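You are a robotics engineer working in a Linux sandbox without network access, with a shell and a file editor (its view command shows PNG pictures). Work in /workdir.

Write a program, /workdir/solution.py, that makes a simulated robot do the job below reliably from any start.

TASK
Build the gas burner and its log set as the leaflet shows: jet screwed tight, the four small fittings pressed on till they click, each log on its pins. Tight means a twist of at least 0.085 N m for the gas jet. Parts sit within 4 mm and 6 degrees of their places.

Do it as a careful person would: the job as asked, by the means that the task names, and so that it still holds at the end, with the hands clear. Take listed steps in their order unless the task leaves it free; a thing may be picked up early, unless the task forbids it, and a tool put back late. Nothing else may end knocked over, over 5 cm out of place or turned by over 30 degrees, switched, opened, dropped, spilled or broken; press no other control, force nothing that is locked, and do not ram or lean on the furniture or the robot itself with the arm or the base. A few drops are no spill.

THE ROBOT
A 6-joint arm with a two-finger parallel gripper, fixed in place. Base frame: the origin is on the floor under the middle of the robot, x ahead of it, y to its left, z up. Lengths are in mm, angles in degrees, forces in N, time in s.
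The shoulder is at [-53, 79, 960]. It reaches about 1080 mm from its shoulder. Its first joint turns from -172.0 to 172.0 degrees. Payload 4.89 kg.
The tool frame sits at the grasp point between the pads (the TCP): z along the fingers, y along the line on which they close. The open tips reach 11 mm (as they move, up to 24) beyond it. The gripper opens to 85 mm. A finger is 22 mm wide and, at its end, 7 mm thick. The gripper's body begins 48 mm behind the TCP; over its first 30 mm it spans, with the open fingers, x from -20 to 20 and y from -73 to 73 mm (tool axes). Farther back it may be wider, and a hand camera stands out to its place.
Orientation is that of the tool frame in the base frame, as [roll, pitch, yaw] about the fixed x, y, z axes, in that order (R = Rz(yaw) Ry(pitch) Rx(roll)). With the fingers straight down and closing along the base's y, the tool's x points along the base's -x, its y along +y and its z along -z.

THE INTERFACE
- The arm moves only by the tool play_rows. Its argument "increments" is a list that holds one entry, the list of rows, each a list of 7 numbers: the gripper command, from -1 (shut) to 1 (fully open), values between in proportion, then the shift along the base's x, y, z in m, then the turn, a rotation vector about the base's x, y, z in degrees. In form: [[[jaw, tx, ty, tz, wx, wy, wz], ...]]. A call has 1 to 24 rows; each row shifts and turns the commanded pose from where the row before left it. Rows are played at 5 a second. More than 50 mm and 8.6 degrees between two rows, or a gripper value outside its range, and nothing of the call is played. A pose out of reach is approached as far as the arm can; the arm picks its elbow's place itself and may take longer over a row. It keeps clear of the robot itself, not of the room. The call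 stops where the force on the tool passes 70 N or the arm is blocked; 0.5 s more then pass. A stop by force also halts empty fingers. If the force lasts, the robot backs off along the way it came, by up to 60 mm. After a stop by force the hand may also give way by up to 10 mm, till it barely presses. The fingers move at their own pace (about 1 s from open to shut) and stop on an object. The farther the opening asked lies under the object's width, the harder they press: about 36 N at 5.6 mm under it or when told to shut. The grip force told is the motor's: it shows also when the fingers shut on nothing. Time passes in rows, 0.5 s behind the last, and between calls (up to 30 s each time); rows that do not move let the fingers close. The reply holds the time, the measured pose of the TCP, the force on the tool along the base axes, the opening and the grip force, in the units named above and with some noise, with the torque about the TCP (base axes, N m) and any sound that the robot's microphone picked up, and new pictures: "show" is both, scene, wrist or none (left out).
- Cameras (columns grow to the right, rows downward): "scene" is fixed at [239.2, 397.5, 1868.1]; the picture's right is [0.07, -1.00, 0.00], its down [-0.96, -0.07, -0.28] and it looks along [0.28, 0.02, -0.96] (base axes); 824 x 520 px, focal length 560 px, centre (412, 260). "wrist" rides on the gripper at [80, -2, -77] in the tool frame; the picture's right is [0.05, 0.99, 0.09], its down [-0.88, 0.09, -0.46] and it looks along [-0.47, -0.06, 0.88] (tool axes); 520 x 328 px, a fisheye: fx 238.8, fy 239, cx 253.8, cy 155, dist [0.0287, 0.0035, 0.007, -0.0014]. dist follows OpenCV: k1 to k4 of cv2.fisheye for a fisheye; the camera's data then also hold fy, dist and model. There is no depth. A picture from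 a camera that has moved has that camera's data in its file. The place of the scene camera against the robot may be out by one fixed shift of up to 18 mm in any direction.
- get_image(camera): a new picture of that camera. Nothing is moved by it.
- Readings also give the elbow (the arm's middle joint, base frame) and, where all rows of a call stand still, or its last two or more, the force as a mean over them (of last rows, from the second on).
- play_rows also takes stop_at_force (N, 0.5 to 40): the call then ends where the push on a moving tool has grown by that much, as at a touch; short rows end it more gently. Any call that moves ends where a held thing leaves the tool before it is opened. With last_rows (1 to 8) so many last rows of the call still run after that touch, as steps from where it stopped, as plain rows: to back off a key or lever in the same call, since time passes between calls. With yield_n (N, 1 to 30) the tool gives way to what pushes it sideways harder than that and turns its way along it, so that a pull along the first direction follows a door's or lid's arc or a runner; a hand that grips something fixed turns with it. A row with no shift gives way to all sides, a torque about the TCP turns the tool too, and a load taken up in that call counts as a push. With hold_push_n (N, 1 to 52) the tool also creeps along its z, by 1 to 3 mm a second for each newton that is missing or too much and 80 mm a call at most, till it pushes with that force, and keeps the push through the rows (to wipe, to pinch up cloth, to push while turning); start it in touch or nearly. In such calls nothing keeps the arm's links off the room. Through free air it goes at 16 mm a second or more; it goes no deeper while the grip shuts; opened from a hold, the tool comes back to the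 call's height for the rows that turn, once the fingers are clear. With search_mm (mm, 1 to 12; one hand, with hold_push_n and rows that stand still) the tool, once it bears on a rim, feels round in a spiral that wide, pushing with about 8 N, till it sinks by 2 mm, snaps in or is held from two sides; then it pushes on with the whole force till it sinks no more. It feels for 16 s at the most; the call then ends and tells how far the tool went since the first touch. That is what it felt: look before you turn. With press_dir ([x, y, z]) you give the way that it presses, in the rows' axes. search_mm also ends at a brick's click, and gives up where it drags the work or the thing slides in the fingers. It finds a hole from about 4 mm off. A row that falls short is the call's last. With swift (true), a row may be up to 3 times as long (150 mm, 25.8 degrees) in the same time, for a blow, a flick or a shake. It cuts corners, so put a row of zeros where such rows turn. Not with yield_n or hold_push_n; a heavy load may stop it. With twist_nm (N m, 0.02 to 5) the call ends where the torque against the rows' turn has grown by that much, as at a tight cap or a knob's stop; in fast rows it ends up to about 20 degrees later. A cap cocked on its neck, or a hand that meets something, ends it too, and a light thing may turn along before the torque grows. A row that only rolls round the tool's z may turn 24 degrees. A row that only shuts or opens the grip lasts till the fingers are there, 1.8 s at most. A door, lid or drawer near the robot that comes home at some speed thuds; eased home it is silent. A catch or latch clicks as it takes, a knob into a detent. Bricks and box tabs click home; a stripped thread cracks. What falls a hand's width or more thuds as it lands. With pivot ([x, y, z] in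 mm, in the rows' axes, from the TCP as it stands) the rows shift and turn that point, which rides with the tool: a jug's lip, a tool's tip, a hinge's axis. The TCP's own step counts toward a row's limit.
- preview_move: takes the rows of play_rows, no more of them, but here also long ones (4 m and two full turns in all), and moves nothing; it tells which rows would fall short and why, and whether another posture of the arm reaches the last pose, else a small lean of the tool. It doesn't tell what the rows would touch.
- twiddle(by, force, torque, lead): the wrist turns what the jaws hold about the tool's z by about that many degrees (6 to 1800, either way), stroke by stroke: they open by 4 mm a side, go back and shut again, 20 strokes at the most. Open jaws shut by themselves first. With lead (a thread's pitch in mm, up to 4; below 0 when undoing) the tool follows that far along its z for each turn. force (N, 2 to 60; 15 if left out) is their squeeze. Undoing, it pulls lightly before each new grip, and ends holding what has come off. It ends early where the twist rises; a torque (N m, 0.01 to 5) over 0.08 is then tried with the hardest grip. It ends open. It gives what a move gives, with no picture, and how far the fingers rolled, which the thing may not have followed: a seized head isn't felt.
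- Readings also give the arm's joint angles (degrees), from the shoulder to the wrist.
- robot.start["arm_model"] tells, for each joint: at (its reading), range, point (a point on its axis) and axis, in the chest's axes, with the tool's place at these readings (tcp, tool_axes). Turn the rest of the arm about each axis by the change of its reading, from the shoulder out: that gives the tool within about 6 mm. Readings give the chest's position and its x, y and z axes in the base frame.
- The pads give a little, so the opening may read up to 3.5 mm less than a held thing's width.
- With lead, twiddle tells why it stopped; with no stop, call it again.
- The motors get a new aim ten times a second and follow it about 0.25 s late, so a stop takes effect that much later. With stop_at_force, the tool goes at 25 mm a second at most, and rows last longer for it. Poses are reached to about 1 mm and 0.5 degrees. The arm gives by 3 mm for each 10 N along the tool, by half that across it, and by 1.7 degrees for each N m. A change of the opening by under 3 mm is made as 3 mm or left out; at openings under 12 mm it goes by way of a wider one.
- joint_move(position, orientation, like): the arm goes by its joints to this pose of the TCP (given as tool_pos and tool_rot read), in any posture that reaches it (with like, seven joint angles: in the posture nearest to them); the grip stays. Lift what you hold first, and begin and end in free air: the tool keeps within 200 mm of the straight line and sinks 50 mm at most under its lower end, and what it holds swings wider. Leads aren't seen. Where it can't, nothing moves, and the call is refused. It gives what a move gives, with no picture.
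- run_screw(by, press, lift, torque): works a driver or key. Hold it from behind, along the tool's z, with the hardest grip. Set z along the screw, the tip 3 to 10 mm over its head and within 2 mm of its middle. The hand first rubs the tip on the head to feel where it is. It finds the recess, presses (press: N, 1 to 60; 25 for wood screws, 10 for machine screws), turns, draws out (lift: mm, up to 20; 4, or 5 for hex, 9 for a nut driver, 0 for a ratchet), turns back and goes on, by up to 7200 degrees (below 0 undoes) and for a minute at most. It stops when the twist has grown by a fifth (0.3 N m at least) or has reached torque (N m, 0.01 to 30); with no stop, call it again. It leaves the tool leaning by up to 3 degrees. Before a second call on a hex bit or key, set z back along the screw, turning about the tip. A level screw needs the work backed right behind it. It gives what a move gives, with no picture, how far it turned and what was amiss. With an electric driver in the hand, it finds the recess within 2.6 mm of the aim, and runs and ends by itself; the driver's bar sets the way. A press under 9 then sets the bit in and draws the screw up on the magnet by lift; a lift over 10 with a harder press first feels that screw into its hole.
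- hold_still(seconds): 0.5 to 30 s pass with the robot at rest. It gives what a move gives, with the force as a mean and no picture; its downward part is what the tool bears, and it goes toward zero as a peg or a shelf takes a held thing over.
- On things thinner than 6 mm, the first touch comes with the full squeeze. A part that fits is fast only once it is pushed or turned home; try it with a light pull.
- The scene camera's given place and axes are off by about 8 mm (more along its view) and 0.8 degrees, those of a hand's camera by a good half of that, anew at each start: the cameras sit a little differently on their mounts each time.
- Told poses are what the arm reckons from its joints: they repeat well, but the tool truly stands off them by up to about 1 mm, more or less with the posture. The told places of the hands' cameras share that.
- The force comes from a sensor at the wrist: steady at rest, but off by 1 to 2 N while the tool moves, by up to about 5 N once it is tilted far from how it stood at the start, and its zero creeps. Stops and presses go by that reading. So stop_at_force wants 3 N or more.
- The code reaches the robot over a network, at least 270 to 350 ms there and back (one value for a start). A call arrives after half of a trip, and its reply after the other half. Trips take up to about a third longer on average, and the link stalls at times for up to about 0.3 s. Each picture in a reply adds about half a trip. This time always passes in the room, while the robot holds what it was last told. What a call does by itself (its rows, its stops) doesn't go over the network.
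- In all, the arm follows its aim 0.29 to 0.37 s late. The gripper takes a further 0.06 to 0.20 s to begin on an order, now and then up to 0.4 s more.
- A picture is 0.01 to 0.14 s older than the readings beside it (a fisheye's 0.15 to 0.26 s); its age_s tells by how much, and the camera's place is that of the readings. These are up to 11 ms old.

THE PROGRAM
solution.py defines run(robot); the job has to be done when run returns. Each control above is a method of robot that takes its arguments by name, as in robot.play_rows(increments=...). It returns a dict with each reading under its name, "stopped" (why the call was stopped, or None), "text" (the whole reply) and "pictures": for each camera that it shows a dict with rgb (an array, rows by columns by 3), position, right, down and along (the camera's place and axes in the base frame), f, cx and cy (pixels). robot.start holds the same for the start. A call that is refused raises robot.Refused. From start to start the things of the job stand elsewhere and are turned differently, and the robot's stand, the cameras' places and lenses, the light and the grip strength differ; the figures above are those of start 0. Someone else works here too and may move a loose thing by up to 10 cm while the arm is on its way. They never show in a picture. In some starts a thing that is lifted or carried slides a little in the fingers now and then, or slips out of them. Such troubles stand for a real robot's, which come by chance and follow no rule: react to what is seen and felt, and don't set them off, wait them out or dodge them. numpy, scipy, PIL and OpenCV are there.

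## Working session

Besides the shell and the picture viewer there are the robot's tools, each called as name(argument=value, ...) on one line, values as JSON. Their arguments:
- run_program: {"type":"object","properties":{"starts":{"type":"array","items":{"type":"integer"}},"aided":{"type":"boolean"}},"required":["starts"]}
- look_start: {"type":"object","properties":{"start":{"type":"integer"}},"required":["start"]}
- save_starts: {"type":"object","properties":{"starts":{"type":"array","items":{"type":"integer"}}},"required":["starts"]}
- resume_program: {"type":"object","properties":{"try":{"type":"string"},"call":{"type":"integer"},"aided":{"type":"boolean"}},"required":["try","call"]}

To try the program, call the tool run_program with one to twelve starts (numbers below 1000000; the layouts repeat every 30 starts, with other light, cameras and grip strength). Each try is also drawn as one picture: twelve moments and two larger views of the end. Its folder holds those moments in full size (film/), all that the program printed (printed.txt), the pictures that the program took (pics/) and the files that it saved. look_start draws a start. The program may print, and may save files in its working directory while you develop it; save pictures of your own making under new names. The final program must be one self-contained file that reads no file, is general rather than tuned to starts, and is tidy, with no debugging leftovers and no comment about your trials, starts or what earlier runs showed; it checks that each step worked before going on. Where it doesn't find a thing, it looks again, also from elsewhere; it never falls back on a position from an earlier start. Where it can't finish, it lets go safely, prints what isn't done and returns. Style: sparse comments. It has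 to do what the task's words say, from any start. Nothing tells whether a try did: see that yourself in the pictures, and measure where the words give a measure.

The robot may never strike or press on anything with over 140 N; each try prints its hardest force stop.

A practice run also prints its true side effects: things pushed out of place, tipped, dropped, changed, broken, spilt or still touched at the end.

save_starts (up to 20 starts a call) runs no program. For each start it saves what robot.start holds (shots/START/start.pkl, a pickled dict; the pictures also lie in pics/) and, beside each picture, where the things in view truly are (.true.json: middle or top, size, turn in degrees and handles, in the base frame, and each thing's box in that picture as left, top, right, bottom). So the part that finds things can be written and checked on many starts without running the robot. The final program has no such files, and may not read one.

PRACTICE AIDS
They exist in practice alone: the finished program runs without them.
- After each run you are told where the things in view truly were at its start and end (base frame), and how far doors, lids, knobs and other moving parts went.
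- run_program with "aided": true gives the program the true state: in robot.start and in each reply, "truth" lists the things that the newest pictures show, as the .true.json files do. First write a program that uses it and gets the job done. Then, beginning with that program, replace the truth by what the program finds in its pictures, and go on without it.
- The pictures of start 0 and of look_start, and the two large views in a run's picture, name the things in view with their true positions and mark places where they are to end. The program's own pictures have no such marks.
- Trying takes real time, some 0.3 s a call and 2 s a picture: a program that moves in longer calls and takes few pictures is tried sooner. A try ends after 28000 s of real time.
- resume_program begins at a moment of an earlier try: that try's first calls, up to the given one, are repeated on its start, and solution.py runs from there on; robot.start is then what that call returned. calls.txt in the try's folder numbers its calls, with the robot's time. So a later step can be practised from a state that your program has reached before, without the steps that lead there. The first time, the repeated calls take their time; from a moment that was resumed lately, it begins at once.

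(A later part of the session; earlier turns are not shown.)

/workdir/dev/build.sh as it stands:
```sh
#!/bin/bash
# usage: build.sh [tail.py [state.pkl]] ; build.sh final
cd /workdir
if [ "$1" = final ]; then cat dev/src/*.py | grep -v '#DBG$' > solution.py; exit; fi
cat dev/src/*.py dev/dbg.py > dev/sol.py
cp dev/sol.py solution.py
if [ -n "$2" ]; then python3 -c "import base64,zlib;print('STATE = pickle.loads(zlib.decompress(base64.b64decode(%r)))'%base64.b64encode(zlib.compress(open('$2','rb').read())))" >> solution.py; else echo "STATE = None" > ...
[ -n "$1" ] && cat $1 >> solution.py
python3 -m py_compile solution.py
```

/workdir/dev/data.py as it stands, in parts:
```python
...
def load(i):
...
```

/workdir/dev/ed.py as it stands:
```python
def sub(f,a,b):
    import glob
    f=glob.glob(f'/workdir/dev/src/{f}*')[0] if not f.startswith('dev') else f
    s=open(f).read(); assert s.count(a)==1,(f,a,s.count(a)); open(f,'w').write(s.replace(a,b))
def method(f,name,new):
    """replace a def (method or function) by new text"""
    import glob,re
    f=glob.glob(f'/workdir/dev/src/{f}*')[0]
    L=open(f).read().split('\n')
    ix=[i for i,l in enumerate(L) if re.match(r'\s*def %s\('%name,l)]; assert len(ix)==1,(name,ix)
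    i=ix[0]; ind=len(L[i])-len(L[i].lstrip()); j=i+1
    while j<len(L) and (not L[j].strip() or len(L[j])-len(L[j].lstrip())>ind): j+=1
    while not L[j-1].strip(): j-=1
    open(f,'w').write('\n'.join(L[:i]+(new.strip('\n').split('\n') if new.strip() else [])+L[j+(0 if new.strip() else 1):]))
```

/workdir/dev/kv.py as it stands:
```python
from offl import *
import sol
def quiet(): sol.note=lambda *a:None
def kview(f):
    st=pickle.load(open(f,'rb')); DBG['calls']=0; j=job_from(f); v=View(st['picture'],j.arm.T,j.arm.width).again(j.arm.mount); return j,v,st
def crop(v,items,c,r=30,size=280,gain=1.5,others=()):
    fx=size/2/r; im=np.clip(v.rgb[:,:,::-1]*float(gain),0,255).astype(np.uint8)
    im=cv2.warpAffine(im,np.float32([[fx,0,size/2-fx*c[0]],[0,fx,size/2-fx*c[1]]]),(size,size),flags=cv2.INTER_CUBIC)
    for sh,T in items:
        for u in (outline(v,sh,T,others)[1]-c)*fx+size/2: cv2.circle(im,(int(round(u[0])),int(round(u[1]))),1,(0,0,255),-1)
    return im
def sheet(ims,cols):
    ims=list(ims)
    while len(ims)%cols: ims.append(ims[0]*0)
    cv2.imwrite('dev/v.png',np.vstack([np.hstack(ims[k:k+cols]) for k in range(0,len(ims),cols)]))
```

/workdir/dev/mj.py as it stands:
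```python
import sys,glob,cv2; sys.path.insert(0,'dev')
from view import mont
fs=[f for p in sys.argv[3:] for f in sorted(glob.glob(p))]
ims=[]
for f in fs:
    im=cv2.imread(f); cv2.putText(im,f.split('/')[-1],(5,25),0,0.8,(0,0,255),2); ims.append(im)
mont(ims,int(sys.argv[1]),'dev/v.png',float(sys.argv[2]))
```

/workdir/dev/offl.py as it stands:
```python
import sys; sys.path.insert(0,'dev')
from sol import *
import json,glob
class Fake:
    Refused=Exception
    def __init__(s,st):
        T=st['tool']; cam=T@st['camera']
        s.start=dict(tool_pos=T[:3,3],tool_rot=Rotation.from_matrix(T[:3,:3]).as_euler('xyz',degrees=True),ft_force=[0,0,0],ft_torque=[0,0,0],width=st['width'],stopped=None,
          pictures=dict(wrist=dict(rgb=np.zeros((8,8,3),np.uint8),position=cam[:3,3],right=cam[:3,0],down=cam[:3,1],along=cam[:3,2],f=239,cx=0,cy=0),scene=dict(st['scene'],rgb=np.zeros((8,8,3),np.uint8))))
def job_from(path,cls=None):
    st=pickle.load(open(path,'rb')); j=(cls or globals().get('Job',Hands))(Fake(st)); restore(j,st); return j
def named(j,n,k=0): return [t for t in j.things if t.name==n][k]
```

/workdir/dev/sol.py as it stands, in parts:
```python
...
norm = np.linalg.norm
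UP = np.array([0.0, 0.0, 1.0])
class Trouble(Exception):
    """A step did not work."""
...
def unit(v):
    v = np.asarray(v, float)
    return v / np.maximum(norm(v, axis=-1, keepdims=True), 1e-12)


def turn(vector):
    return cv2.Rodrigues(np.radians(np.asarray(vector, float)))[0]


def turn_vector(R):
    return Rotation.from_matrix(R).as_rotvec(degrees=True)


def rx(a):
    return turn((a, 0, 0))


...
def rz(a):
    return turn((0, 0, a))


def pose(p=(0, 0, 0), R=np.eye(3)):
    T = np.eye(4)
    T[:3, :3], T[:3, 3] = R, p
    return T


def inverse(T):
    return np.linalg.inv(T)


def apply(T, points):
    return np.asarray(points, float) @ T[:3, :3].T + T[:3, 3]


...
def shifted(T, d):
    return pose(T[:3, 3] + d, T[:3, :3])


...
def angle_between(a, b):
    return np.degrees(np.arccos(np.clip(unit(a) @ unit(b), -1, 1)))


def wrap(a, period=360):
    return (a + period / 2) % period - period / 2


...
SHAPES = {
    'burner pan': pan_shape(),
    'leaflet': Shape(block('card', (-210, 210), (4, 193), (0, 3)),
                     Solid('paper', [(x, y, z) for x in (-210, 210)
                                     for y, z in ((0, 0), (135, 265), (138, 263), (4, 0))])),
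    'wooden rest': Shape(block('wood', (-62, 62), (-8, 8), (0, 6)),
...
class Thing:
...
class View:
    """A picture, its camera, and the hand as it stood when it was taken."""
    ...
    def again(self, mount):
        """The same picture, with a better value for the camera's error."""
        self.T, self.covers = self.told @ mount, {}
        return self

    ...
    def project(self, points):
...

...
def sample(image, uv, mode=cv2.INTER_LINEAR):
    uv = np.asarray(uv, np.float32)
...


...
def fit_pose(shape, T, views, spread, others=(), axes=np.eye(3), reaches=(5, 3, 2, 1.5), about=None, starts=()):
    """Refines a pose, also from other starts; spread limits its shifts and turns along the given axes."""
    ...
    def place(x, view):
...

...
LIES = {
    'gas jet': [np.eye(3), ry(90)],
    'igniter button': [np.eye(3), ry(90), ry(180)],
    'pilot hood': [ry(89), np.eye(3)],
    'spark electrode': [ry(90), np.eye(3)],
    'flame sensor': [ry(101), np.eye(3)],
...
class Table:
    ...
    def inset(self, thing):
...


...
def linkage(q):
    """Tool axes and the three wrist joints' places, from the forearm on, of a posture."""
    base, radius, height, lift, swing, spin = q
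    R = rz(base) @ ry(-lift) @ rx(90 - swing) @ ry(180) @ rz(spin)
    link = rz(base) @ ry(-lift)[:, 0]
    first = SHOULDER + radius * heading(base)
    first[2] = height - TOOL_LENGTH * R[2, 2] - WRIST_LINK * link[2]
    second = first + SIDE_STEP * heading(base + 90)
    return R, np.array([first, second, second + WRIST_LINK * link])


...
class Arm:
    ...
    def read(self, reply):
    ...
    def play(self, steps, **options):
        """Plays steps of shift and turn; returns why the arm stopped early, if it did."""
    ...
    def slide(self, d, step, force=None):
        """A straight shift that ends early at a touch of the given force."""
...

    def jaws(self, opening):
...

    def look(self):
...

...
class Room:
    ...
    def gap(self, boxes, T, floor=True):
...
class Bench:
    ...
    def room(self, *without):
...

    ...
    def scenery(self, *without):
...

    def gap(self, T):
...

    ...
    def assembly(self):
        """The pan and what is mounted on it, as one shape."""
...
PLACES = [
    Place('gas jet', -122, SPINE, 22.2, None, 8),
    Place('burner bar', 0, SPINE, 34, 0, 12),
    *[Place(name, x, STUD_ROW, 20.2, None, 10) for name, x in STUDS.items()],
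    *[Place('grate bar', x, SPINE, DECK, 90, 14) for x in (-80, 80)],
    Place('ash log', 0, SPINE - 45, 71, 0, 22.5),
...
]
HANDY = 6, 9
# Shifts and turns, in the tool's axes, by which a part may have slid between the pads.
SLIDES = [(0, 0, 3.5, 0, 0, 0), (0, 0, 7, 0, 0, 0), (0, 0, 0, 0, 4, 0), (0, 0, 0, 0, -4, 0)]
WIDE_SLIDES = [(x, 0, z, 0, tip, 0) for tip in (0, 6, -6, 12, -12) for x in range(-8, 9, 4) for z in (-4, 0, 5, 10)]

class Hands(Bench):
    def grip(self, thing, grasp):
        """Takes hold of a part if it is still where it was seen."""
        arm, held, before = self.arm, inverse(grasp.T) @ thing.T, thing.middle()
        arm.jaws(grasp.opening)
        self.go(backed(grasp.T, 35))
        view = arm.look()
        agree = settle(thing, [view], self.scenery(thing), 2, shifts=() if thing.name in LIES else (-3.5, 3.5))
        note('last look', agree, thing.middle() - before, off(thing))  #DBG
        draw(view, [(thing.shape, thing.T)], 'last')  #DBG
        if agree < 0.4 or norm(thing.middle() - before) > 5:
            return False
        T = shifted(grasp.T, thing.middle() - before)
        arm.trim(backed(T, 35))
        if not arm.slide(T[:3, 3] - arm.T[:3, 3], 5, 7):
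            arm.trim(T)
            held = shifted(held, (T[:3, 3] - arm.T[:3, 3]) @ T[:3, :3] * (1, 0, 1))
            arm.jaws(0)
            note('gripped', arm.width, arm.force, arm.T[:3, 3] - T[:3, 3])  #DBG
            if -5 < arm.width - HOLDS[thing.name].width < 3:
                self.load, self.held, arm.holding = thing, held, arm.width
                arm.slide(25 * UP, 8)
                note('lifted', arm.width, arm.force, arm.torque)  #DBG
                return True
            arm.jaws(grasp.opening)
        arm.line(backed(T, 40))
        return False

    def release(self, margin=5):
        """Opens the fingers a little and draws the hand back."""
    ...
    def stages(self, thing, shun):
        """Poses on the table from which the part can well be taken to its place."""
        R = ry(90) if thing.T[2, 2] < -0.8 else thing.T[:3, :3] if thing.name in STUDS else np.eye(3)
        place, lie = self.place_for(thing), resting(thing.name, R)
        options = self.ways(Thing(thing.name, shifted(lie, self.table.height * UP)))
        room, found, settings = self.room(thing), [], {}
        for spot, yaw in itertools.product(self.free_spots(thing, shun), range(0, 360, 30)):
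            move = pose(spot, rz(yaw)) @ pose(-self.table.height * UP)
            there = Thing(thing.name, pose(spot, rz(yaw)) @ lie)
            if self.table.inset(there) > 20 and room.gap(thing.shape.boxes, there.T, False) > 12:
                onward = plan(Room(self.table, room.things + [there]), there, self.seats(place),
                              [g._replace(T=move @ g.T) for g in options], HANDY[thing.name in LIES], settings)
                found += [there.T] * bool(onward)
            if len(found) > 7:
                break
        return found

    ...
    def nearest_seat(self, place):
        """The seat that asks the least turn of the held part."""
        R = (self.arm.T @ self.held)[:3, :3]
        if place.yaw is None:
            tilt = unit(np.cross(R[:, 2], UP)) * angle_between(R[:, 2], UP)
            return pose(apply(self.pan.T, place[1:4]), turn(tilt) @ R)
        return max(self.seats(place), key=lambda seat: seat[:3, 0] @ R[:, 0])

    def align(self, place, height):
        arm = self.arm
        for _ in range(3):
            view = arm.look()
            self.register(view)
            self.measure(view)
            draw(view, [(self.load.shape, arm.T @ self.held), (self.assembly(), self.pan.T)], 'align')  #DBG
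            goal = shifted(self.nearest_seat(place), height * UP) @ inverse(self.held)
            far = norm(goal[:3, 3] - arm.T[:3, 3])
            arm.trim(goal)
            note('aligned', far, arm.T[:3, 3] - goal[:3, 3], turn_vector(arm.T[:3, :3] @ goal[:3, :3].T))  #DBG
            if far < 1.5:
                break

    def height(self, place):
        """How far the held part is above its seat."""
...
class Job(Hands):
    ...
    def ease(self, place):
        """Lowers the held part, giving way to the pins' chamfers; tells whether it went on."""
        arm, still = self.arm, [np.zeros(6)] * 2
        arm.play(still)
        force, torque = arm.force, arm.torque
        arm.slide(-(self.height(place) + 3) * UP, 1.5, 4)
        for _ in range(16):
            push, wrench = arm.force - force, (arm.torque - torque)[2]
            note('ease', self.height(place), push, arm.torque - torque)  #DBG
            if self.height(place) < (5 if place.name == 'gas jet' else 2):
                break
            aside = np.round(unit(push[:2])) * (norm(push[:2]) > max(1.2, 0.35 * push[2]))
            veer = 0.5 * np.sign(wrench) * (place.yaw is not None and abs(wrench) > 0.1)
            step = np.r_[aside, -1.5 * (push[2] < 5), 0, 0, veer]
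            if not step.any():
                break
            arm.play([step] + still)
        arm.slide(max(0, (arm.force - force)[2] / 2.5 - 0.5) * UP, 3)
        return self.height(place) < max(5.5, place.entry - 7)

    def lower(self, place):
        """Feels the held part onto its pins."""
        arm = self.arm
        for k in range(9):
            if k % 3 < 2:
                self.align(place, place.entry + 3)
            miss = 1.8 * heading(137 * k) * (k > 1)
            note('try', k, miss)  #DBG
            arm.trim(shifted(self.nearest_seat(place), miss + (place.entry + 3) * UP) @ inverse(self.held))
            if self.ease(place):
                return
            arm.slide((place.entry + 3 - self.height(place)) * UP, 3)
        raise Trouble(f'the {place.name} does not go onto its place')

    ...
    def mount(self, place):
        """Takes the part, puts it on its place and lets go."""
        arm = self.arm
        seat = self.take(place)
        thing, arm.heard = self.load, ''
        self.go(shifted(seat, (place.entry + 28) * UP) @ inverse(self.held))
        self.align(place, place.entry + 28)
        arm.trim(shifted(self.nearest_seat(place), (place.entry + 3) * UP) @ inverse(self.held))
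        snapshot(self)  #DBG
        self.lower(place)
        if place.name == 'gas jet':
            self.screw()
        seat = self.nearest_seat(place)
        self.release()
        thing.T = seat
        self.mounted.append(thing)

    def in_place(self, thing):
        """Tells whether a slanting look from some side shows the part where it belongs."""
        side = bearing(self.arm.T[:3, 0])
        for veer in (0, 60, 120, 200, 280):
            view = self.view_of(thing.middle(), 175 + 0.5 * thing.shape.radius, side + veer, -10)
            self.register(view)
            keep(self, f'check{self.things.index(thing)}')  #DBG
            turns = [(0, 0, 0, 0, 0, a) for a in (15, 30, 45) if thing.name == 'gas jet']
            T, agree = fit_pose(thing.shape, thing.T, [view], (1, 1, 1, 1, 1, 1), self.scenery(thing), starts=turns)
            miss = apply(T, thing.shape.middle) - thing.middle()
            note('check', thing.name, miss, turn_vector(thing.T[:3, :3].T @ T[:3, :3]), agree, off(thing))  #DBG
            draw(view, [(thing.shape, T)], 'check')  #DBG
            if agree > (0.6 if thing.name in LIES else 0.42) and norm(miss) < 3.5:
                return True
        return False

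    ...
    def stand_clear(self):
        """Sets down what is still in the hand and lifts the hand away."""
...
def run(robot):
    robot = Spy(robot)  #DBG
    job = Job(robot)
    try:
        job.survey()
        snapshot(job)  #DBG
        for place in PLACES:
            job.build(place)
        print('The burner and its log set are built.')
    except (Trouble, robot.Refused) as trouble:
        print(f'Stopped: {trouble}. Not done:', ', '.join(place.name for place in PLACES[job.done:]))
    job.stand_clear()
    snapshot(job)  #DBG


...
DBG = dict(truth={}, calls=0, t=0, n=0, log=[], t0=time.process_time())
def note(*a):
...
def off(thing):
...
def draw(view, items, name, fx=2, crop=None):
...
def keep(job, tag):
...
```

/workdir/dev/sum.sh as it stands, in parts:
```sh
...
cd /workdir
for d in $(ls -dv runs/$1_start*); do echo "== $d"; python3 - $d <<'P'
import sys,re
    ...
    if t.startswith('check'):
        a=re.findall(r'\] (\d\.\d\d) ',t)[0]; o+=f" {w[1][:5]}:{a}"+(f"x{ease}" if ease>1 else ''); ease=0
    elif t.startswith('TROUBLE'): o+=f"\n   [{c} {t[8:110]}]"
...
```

View /workdir/dev/v.png

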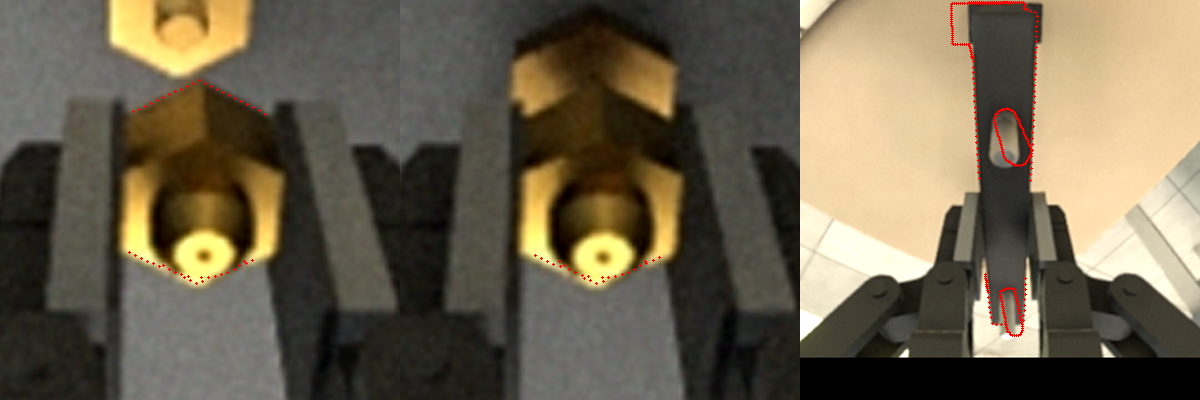

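```bash
cd /workdir && cat > /tmp/p4.py <<'E'
import sys; sys.path.insert(0,'/workdir/dev')
from ed import *
sub('08',"""            if self.table.inset(there) > 20 and room.gap(thing.shape.boxes, there.T, False) > 12:
""","""            if self.table.inset(there) > 20 \\
                    and all(room.gap(thing.shape.boxes, shifted(there.T, h * UP), False) > 12 for h in (0, 25, 50)):
""")
method('08','measure','''
    def measure(self, view, widely=True):
        """Fits the held part, which may have slid or tipped between the pads, to a picture."""
        tool, thing = self.arm.T, self.load
        keep(self, 'measure')  #DBG

        def fit(starts):
            return fit_pose(thing.shape, tool @ self.held, [view], (0.5, 0.6, 1, 0.7, 1, 1), self.scenery(thing),
                            tool[:3, :3], (5, 4, 3, 2, 1.5), apply(tool, PADS), starts)

        T, agree = fit(SLIDES[:2] if thing.name in LIES else SLIDES)
        wide = None  #DBG
        if widely and agree < 0.5 and (wide := fit(WIDE_SLIDES))[1] > max(0.5, agree + 0.15):
            T, agree = wide
        held = inverse(tool) @ T  #DBG
        note('measure', 100 if wide else 4, apply(held, thing.shape.middle) - apply(self.held, thing.shape.middle), turn_vector(held[:3, :3] @ self.held[:3, :3].T), agree, off(Thing(thing.name, T)))  #DBG
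        if agree > (0.35 if widely else 0.5):
            self.held = inverse(tool) @ T
        return agree > 0.35
''')
sub('08',"HANDY = 6, 9\n","HANDY = 6, 9\nPADS = np.array([0, 0, 16])\n")
sub('08',"""    def align(self, place, height):
        arm = self.arm
""","""    def align(self, place, clear):
        \"\"\"Brings the held part over its pins by sight, that far clear of them.\"\"\"
        arm, high = self.arm, clear > 20
""")
sub('08',"""            self.measure(view)
            draw(view, [(self.load.shape, arm.T @ self.held), (self.assembly(), self.pan.T)], 'align')  #DBG
            goal = shifted(self.nearest_seat(place), height * UP) @ inverse(self.held)
""","""            seen = self.measure(view, high)
            draw(view, [(self.load.shape, arm.T @ self.held), (self.assembly(), self.pan.T)], 'align')  #DBG
            if high and not seen:
                raise Trouble('the part does not sit in the fingers as it should')
            goal = shifted(self.nearest_seat(place), (place.entry + clear) * UP) @ inverse(self.held)
""")
sub('09',"self.align(place, place.entry + 3)","self.align(place, 3)")
sub('09',"self.align(place, place.entry + 28)","self.align(place, 28)")
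sub('08',"""                self.load, self.held, arm.holding = thing, held, arm.width
""","""                flat = thing.name in ('grate bar', 'burner bar')
                self.load, self.held, arm.holding = thing, squared(held) if flat else held, arm.width
""")
sub('08',"""class Hands(Bench):
""","""def squared(held):
    \"\"\"The pose in the hand of a part whose flat sides have laid themselves against the pads.\"\"\"
    return pose(PADS, swing(held[:3, 1] * np.sign(held[1, 1]), (0, 1, 0))) @ pose(-PADS) @ held


class Hands(Bench):
""")
sub('01',"""def wrap(a""","""def swing(a, b):
    \"\"\"The least turn that takes the direction a to b.\"\"\"
    return turn(unit(np.cross(a, b)) * angle_between(a, b))


def wrap(a""")
sub('05',"base, radius, height, lift, swing, spin = q","base, radius, height, lift, sway, spin = q")
sub('05',"rx(90 - swing)","rx(90 - sway)")
sub('08',"""            tilt = unit(np.cross(R[:, 2], UP)) * angle_between(R[:, 2], UP)
            return pose(apply(self.pan.T, place[1:4]), turn(tilt) @ R)
""","""            return pose(apply(self.pan.T, place[1:4]), swing(R[:, 2], UP) @ R)
""")
sub('09',"""        arm.slide(-(self.height(place) + 3) * UP, 1.5, 4)
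""","""        if not arm.slide(-(self.height(place) + 4.5) * UP, 1.5, 4):
            return False
""")
sub('09',"""            arm.jaws(0)
            slack""","""            arm.jaws(0)
            if arm.width < 15:
                break
            slack""")
sub('09',"""        return self.height(place) < max(5.5, place.entry - 7)""","""        return (1 if place.name == 'gas jet' else -3) < self.height(place) < max(5.5, place.entry - 7)""")
sub('09',"if agree > (0.6 if thing.name in LIES else 0.42) and norm(miss) < 3.5:","if agree > (0.45 if thing.name in ('grate bar', 'ash log') else 0.6) and norm(miss) < 3.5:")
E
python3 /tmp/p4.py && dev/build.sh; awk -F'[[ ]' '$2>=245 && $2<=285' runs/035_start50/notes.txt | cut -c1-140;  awk -F'[[ ]' '$2>=225 && $2<=275' runs/035_start53/notes.txt | grep -v "regist\|TOUCH" | cut -c1-140; python3 dev/mj.py 3 0.5 runs/035_start50/d02[4-6]*spot*
```

```text
[247 620s cpu38] register [-0.27  0.36  0.09] [0.   0.   0.11] 0.87
[247 620s cpu38] check spark electrode [-0.04 -0.02 -0.05] [-0.24  0.03 -0.  ] 0.88 off [0.5 0.3 0.4] yaw -45.0 tilt 0
[247 620s cpu38] snapshot 
[249 626s cpu38] spot flame sensor 1.29 off [ 0.4 -0.5 -0.2] yaw 114.0 tilt 101
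[249 626s cpu39] rake flame sensor [ 16. 809. 776.  43.  76. 165.] [-64.23 -47.69  -0.  ]
[253 641s cpu39] raked [4.6 5.1 8.3] [-63.53 -47.29   6.16]
[256 646s cpu40] spot flame sensor 1.35 off [ 0.2 -0.2  0.8] yaw -159.0 tilt 100
[256 646s cpu40] rake flame sensor [ 18. 806. 775.  20.  87.  -8.] [-71.88 -35.13  -0.  ]
[262 667s cpu41] raked [ 0.8  1.1 -0.9] [-71.92 -35.96   0.31]
[265 673s cpu41] spot flame sensor 0.38 off [-9.6 -8.3 16.1] yaw 137.0 tilt 100
[267 678s cpu41] spot flame sensor 1.31 off [ 1.  -0.3  0.8] yaw 137.0 tilt 100
[267 678s cpu42] fetch flame sensor 8 3.44 [ 19. 807. 774.   4.  88. 155.] [802.05 270.78 757.02]
[270 686s cpu42] last look 0.95 [-0.03  0.58 -0.  ] off [0.9 0.3 0.8] yaw 137.0 tilt 100
[275 696s cpu42] gripped 16.30 [-0.4  0.6 -0.4] [-0.08 -0.59 -0.35]
[276 697s cpu42] lifted 16.30 [ 0.4  0.3 -1.4] [-0.02  0.04 -0.01]
[279 708s cpu42] measure 4 [ 0.06 -0.07 -0.25] [-0.01  0.32  0.08] 0.95 off [ 1.  -0.4  0.8] yaw 16.0 tilt 100
[283 716s cpu42]    > play_rows stopped in row 6: TOUCH {} [-0.3, 0.1, 0.2] 16.30
[283 716s cpu42] put 0.27 [-0.3  0.1  0.2]
[225 563s cpu35] lifted 16.40 [-0.1 -0.6 -0.3] [ 0.07 -0.02 -0.01]
[227 569s cpu35] measure 4 [0.34 0.11 0.03] [ 0.17 -0.97  0.7 ] 0.97 off [ 0.1 -0.6  1.6] yaw -99.0 tilt 3
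[230 573s cpu35] aligned 4.88 [ 0.05 -0.77  0.38] [ 0.25 -0.03 -0.08]
[231 573s cpu36] measure 4 [-0.01  0.45 -0.48] [ 0.06 -0.06  0.57] 0.97 off [ 0.6 -1.1  1.9] yaw -99.0 tilt 1
[232 575s cpu36] aligned 1.46 [-0.15  0.21 -0.3 ] [-0.11  0.05 -0.01]
[233 577s cpu36] snapshot 
[234 577s cpu36] measure 4 [ 0.11 -0.57 -0.21] [ 0.05  0.04 -0.17] 0.88 off [ 0.5 -1.7  2. ] yaw -99.0 tilt 1
[234 577s cpu36] aligned 0.35 [-0.31  0.15  0.05] [-0.05 -0.08 -0.  ]
[234 577s cpu36] try 0 [0. 0. 0.]
[236 581s cpu36] ease 11.83 [0.4 0.8 0.5] [-0.02  0.03  0.06]
[237 582s cpu36] ease 11.91 [0.1 0.9 3.7] [0.   0.02 0.06]
[238 584s cpu36] ease 11.92 [-0.8  0.8  9.3] [0.15 0.01 0.02]
[241 586s cpu36] measure 4 [ 0.13  0.04 -0.14] [0.05 0.05 0.27] 0.88 off [ 0.5 -2.   2.1] yaw -99.0 tilt 1
[241 586s cpu36] aligned 0.54 [-0.45 -0.2   0.22] [-0.03  0.2   0.  ]
[241 586s cpu36] try 1 [-0.  0.  0.]
[243 590s cpu36] ease 12.31 [-0.5  0.1  0.3] [-0.03 -0.05 -0.08]
[244 591s cpu36] ease 12.39 [-0.7 -0.1  3.6] [ 0.06 -0.04 -0.06]
[245 593s cpu36] ease 12.30 [-1.1  0.1  9.3] [ 0.18 -0.02 -0.02]
[247 595s cpu36] try 2 [ 0.13 -1.8   0.  ]
[252 603s cpu36] ease 4.01 [ 0.1 -0.3  1. ] [-0.03  0.    0.01]
[253 604s cpu36] ease 3.99 [-0.3  0.   3.7] [0.05 0.04 0.01]
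[254 606s cpu36] ease 4.00 [-0.5 -0.2  9.9] [ 0.16  0.1  -0.01]
[262 624s cpu36] touched [0.   0.13 0.91] [-0.6 -0.2  0.7]
[263 626s cpu36] pressing [ 0.3  -0.17  0.61] [-0.4  0.1  6.5]
[264 628s cpu36]    > play_rows  {'heard': 'snap'} [-0.8, -0.7, 11.0] 0.00
[264 628s cpu36] pressing [ 0.1   0.53 -0.79] [-0.8 -0.7 11. ]
[269 635s cpu36] check flame sensor [-0.03  0.02  0.11] [-0.01  0.01 -0.01] 1.00 off [0.2 0.2 0.5] yaw -99.0 tilt 0
[269 635s cpu36] snapshot 
[271 639s cpu37] spot igniter button 1.29 off [ 0.4 -0.2  1.1] yaw 13.0 tilt 0
[271 639s cpu37] plan igniter button 0.00 [  44.  742.  776.    0.   90. -167.] [ 27. 435. 800.   0.  90. 110.]
```

View /workdir/dev/v.png

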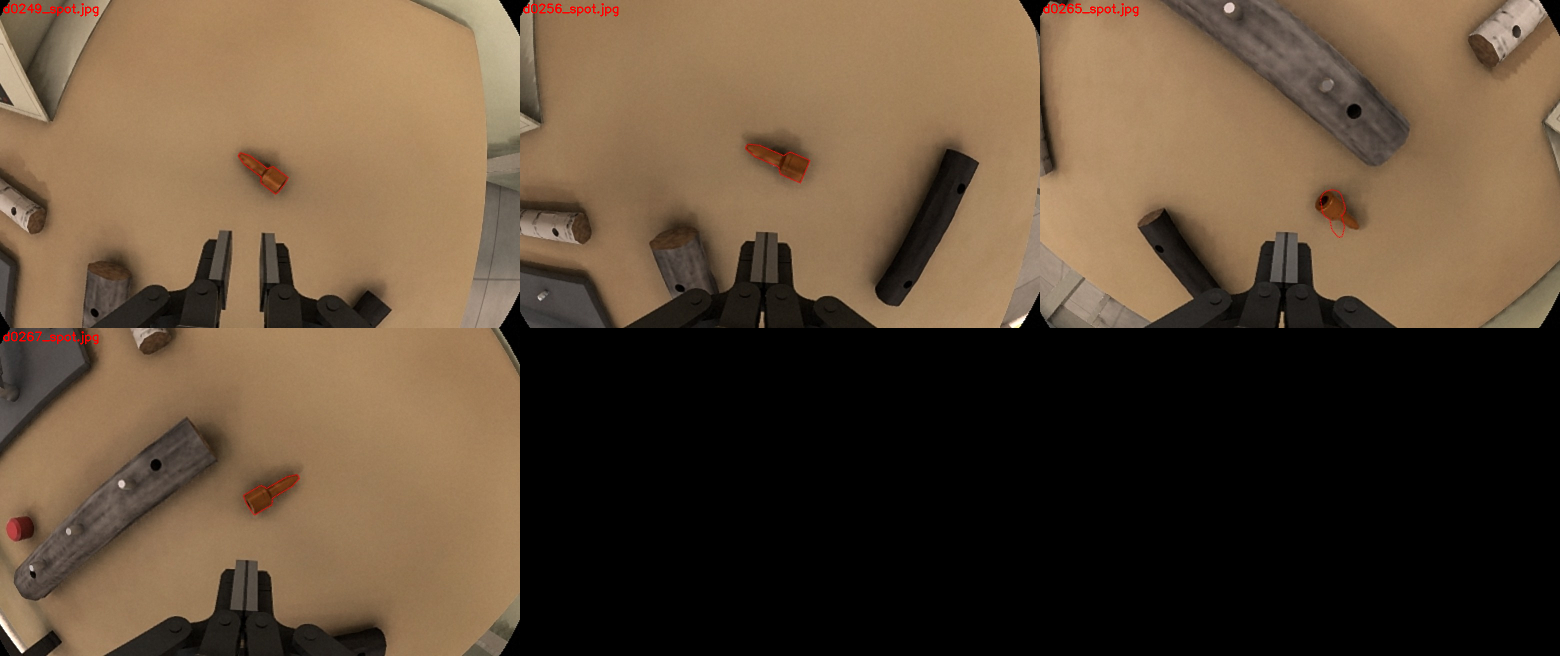

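```bash
cd /workdir && python3 - <<'E'
import glob,re,pickle,numpy as np
np.set_printoptions(precision=2,suppress=True,linewidth=200)
for f in sorted(glob.glob('runs/03[1235]_start*/log.pkl')):
    L=pickle.load(open(f,'rb'))
    ix=[k for k,l in enumerate(L) if l[1]=='twiddle']
    k=ix[-1]; seq=[]
    for l in L[k+1:k+25]:
        if l[3].get('width',0)>22: break
        seq.append(l[3]['ft_torque'][2])
    print(f[5:-8],[L[i][3].get('fingers rolled') for i in ix[-3:]],np.array(seq),'after',L[k][3]['ft_torque'][2],l[3]['ft_torque'][2])
print(L[k][3]['text'][:900]); print(L[k+2][3]['text'][:700])
E
grep -il "crack\|strip" runs/*/notes.txt runs/*/printed.txt
```

```text
031_start1 [940.0, 129.0] [-0.01  0.13  0.16  0.29] after -0.01 0.01
031_start11 [1064.0] [-0.02  0.09  0.14  0.18] after -0.02 -0.02
031_start4 [1050.0, 8.0] [0.   0.13 0.15 0.14 0.12 0.13 0.12 0.3 ] after 0.01 0.0
031_start5 [1040.0, 130.0] [0.08 0.32] after -0.01 -0.01
031_start6 [1050.0, 29.0] [-0.01  0.09  0.11  0.12  0.05  0.14  0.12  0.32] after -0.01 -0.02
031_start7 [1040.0, 19.0] [-0.01  0.12  0.15  0.18] after 0.01 0.02
031_start8 [1044.0] [0.02 0.17 0.17 0.17 0.4 ] after 0.02 0.02
031_start9 [930.0, 129.0] [0.   0.11 0.12 0.18] after -0.01 -0.01
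032_start10 [1030.0, 29.0] [-0.01  0.13  0.12  0.13  0.12  0.14  0.32] after -0.02 -0.01
032_start4 [1050.0, 18.0] [0.01 0.14 0.11 0.13 0.14 0.14 0.15 0.27] after 0.0 -0.02
033_start0 [930.0, 129.0] [0.   0.13 0.14 0.14 0.3 ] after -0.01 0.01
033_start12 [930.0, 128.0] [-0.02  0.13  0.14  0.22] after -0.01 -0.02
033_start13 [930.0, 131.0] [-0.03  0.12  0.14  0.14  0.14  0.27] after -0.02 0.0
033_start14 [1040.0, 18.0] [-0.03  0.11  0.14  0.11  0.12  0.13  0.15] after -0.01 -0.01
033_start15 [930.0, 130.0] [-0.02  0.16] after -0.01 -0.01
033_start16 [1042.0] [0.09 0.49] after 0.0 -0.01
033_start17 [940.0, 130.0] [0.01 0.14 0.13 0.12 0.14 0.3 ] after 0.01 0.01
033_start18 [930.0, 126.0] [0.01 0.17 0.35] after 0.02 0.0
033_start19 [920.0, 129.0] [-0.02  0.16] after 0.0 0.01
033_start2 [930.0, 128.0] [-0.03  0.15] after -0.01 0.0
035_start50 [1050.0, 82.0] [-0.05  0.16] after -0.01 -0.01
035_start51 [1040.0, 18.0] [0.01 0.13 0.12 0.14 0.14 0.13 0.14 0.23] after 0.02 -0.02
035_start52 [0.0, 0.0, 1058.0] [0.1  0.52] after -0.01 0.0
035_start53 [1040.0, 19.0] [0.   0.14 0.13 0.17 0.16 0.16 0.14 0.25] after 0.0 0.0
035_start54 [1050.0, 8.0] [0.02 0.12 0.15 0.16 0.17 0.16 0.18 0.38] after 0.02 0.01
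035_start55 [920.0, 129.0] [-0.01  0.11  0.12  0.27] after -0.01 0.01
035_start56 [1050.0, 8.0] [-0.06  0.11  0.09  0.12] after -0.04 -0.02
035_start57 [930.0, 127.0] [-0.01  0.22] after -0.01 0.01
035_start58 [1040.0, 28.0] [-0.01  0.12  0.01  0.11  0.14  0.08  0.3 ] after -0.02 -0.01
035_start59 [920.0, 127.0] [-0.03  0.13  0.2 ] after -0.02 0.0
time_s: 212.9
tool_pos: [322.3, 667.4, 792.7]
tool_rot: [-179.7, 0.0, 170.6]
ft_force: [0.9, 0.5, 0.2]
mean force: [0.74, 0.51, 0.06]
ft_torque: [-0.06, 0.14, -0.02]
width: 28.1
gripper_force: 0.1
joint angles: [57.8, 43.3, 0.0, 83.4, 126.4, 90.1, 67.2]
elbow: [209.0, 250.1, 1269.8]
chest position: [-0.0, -0.1, 960.0]
chest axes: [[1.0, 0.0, 0.0], [0.0, 1.0, 0.0], [0.0, 0.0, 1.0]]
fingers rolled: 127.0
strokes: 3
stopped: the twist at the wrist rose to the torque asked for
time_s: 216.8
tool_pos: [322.3, 667.3, 792.7]
tool_rot: [-179.7, 0.0, 169.3]
ft_force: [0.7, 0.7, -0.5]
mean force: [0.77, 0.58, -0.39]
ft_torque: [-0.12, 0.09, 0.13]
width: 18.2
gripper_force: 45.2
joint angles: [57.8, 43.2, 0.0, 83.5, 126.4, 90.1, 68.5]
elbow: [209.0, 250.1, 1269.8]
joints allow a turn about the tool's z of: [100.0, -240.0]
chest position: [-0.0, -0.1, 960.0]
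chest axes: [[1.0, 0.0, 0.0], [0.0, 1.0, 0.0], [0.0, 0.0, 1.0]]
```

```bash
cd /workdir && python3 - <<'E'
import sys; sys.path.insert(0,'dev')
from ed import *
method('09','screw','''
    def screw(self):
        """Runs the jet down its thread, then turns on till the wrist feels it stand fast."""
        arm = self.arm
        arm.holding = 0
        for _ in range(6):
            if not arm.read(self.robot.twiddle(by=1500, force=15, torque=0.12, lead=1)):
                continue
            slack = arm.torque[2]
            arm.jaws(0)
            if arm.width < 15:
                break
            for _ in range(25):
                arm.play([(0, 0, 0, 0, 0, -1), np.zeros(6), np.zeros(6)])
                note('twist', arm.torque[2] - slack)  #DBG
                if arm.torque[2] - slack > 0.2:
                    print(f'gas jet: tightened with {arm.torque[2] - slack:.2f} N m')
                    return
        self.release()
        raise Trouble('it does not come tight')
''')
E
dev/build.sh; cat > dev/t_leaf.py <<'E'
from kv import *
import os
quiet()
ims=[]
up=unit((0,135,265))
def grid(x0,x1,s0,s1,k):
    X,S=np.meshgrid(np.arange(x0,x1,1/k),np.arange(s1,s0,-1/k)); return X[...,None]*(1,0,0)+S[...,None]*up
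box=eval(sys.argv[1]); G=grid(*box)
for d in sorted(glob.glob('runs/03[1235]_start*'))[:int(sys.argv[2])]:
    st=pickle.load(open(sorted(glob.glob(d+'/s0*.pkl'))[0],'rb')); L=st['things'][1][1]; P=apply(L,G); c=P.mean((0,1)); n=L[:3,:3]@np.cross((1,0,0),up)
    cand=[]
    for f in glob.glob(d+'/pics/*wrist.json'):
        p=json.load(open(f)); p['rgb']=np.zeros((4,4,3),np.uint8); v=View(p).again(st['mount']); uv=v.project(P[::20,::20].reshape(-1,3))
        ok=((uv[:,0]>10)&(uv[:,0]<510)&(uv[:,1]>2)&((uv[:,1]<195)|(abs(uv[:,0]-270)>130)&(uv[:,1]<290))).mean()
        e=v.T[:3,3]-c; cand.append((ok**6*(unit(e)@n)/norm(e)**2,f))
    f=max(cand)[1]; p=json.load(open(f)); p['rgb']=cv2.imread(f[:-4]+'png'); v=View(p).again(st['mount'])
    im=sample(v.rgb,v.project(P),cv2.INTER_CUBIC).astype(float); im=np.clip(im*230/np.percentile(im,90,axis=(0,1)),0,255).astype(np.uint8)
    cv2.putText(im,d.split('start')[1],(2,12),0,0.45,(0,0,255),1); ims.append(im)
sheet(ims,int(sys.argv[3]))
E
python3 dev/t_leaf.py "(-210,210,0,297,1.5)" 4 2
```

```text
(no output)
```

View /workdir/dev/v.png

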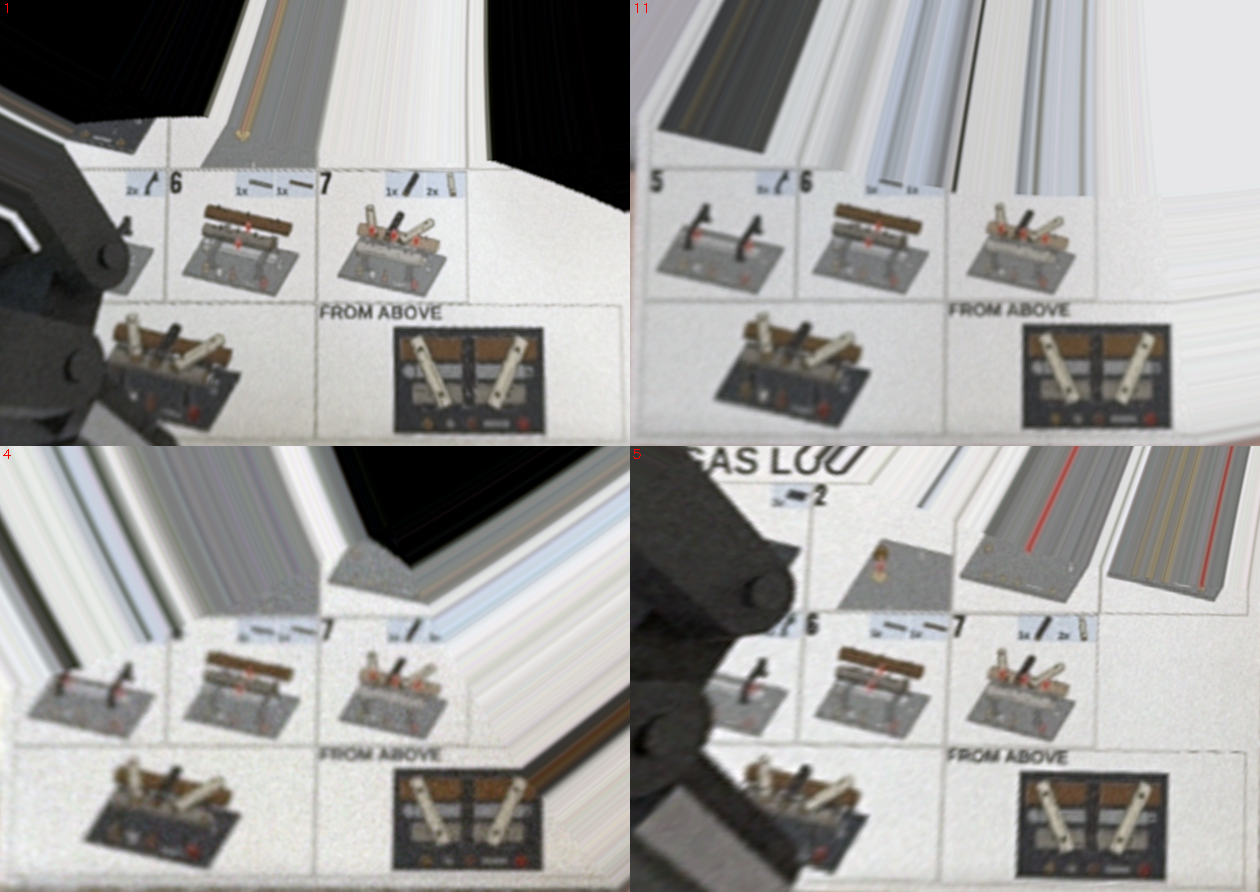

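```bash
cd /workdir && python3 dev/t_leaf.py "(45,158,5,85,2.1)" 30 6
```

```text
(no output)
```

View /workdir/dev/v.png

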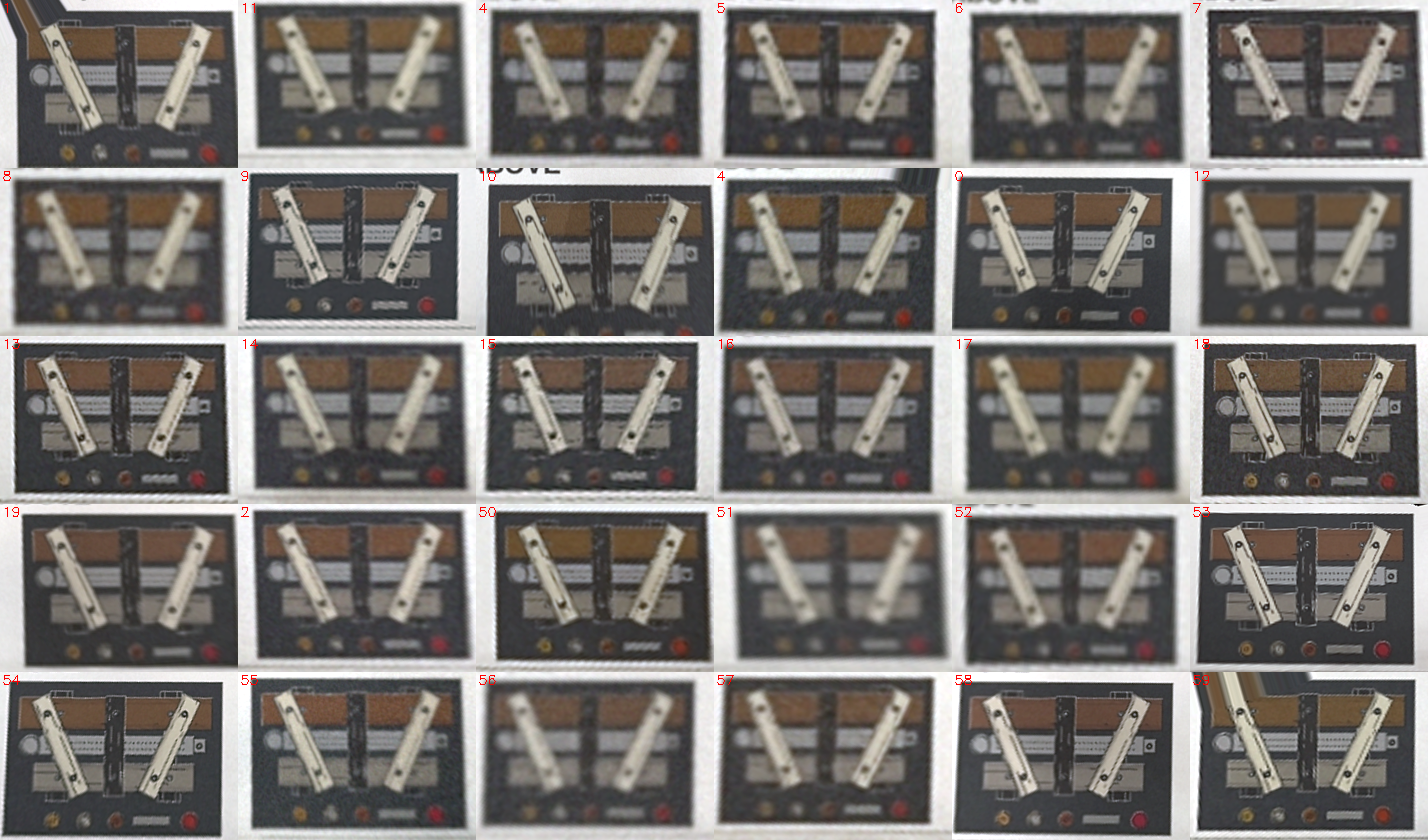

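```bash
cd /workdir && cat >> dev/dbg.py <<'E'


def judge(job):
    if not DBG['truth']: return
    job.arm.look()
    tr = DBG['truth']; p = tr['burner pan'][0]
    P = pose(np.array(p['centre']) - 25 * UP, rz(p['yaw'])); bad = []; worst = 0
    for pl in PLACES:
        want = apply(P @ pose(pl[1:4], rz(pl.yaw or 0)), SHAPES[pl.name].middle)
        t = min(tr[pl.name], key=lambda t: norm(want - t['centre']))
        d = norm(want - t['centre']); a = 0 if pl.yaw is None else abs(wrap(t['yaw'] + 90 * (pl.name == 'grate bar') - p['yaw'] - pl.yaw, 360 if pl.name == 'burner bar' else 180))
        worst = max(worst, d)
        if d > 2.5 or a > 3 or t['tilt'] > 3: bad.append((pl.name, round(d, 1), a, t['tilt']))
    note('TROUBLE' if bad else 'JUDGE', bad or 'ok', worst)
E
python3 - <<'E'
import sys; sys.path.insert(0,'dev')
from ed import *
sub('09',"    job.stand_clear()\n","    job.stand_clear()\n    judge(job)  #DBG\n")
sub('dev/sum.sh',"""o+=f" {w[1][:5]}:{a}"+(f"x{ease}" if ease>1 else ''); ease=0""","""o+=f" {w[1][:2]}"+(a[1:] if float(a)<(0.55 if w[1] in('grate','ash') else 0.72) else '')+(f"x{ease}" if ease>1 else ''); ease=0
    elif t.startswith('JUDGE'): o+=' '+t""")
sub('dev/sum.sh','echo "== $d"','echo -n "== ${d#runs/}"')
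E
dev/build.sh
```

```text
(no output)
```

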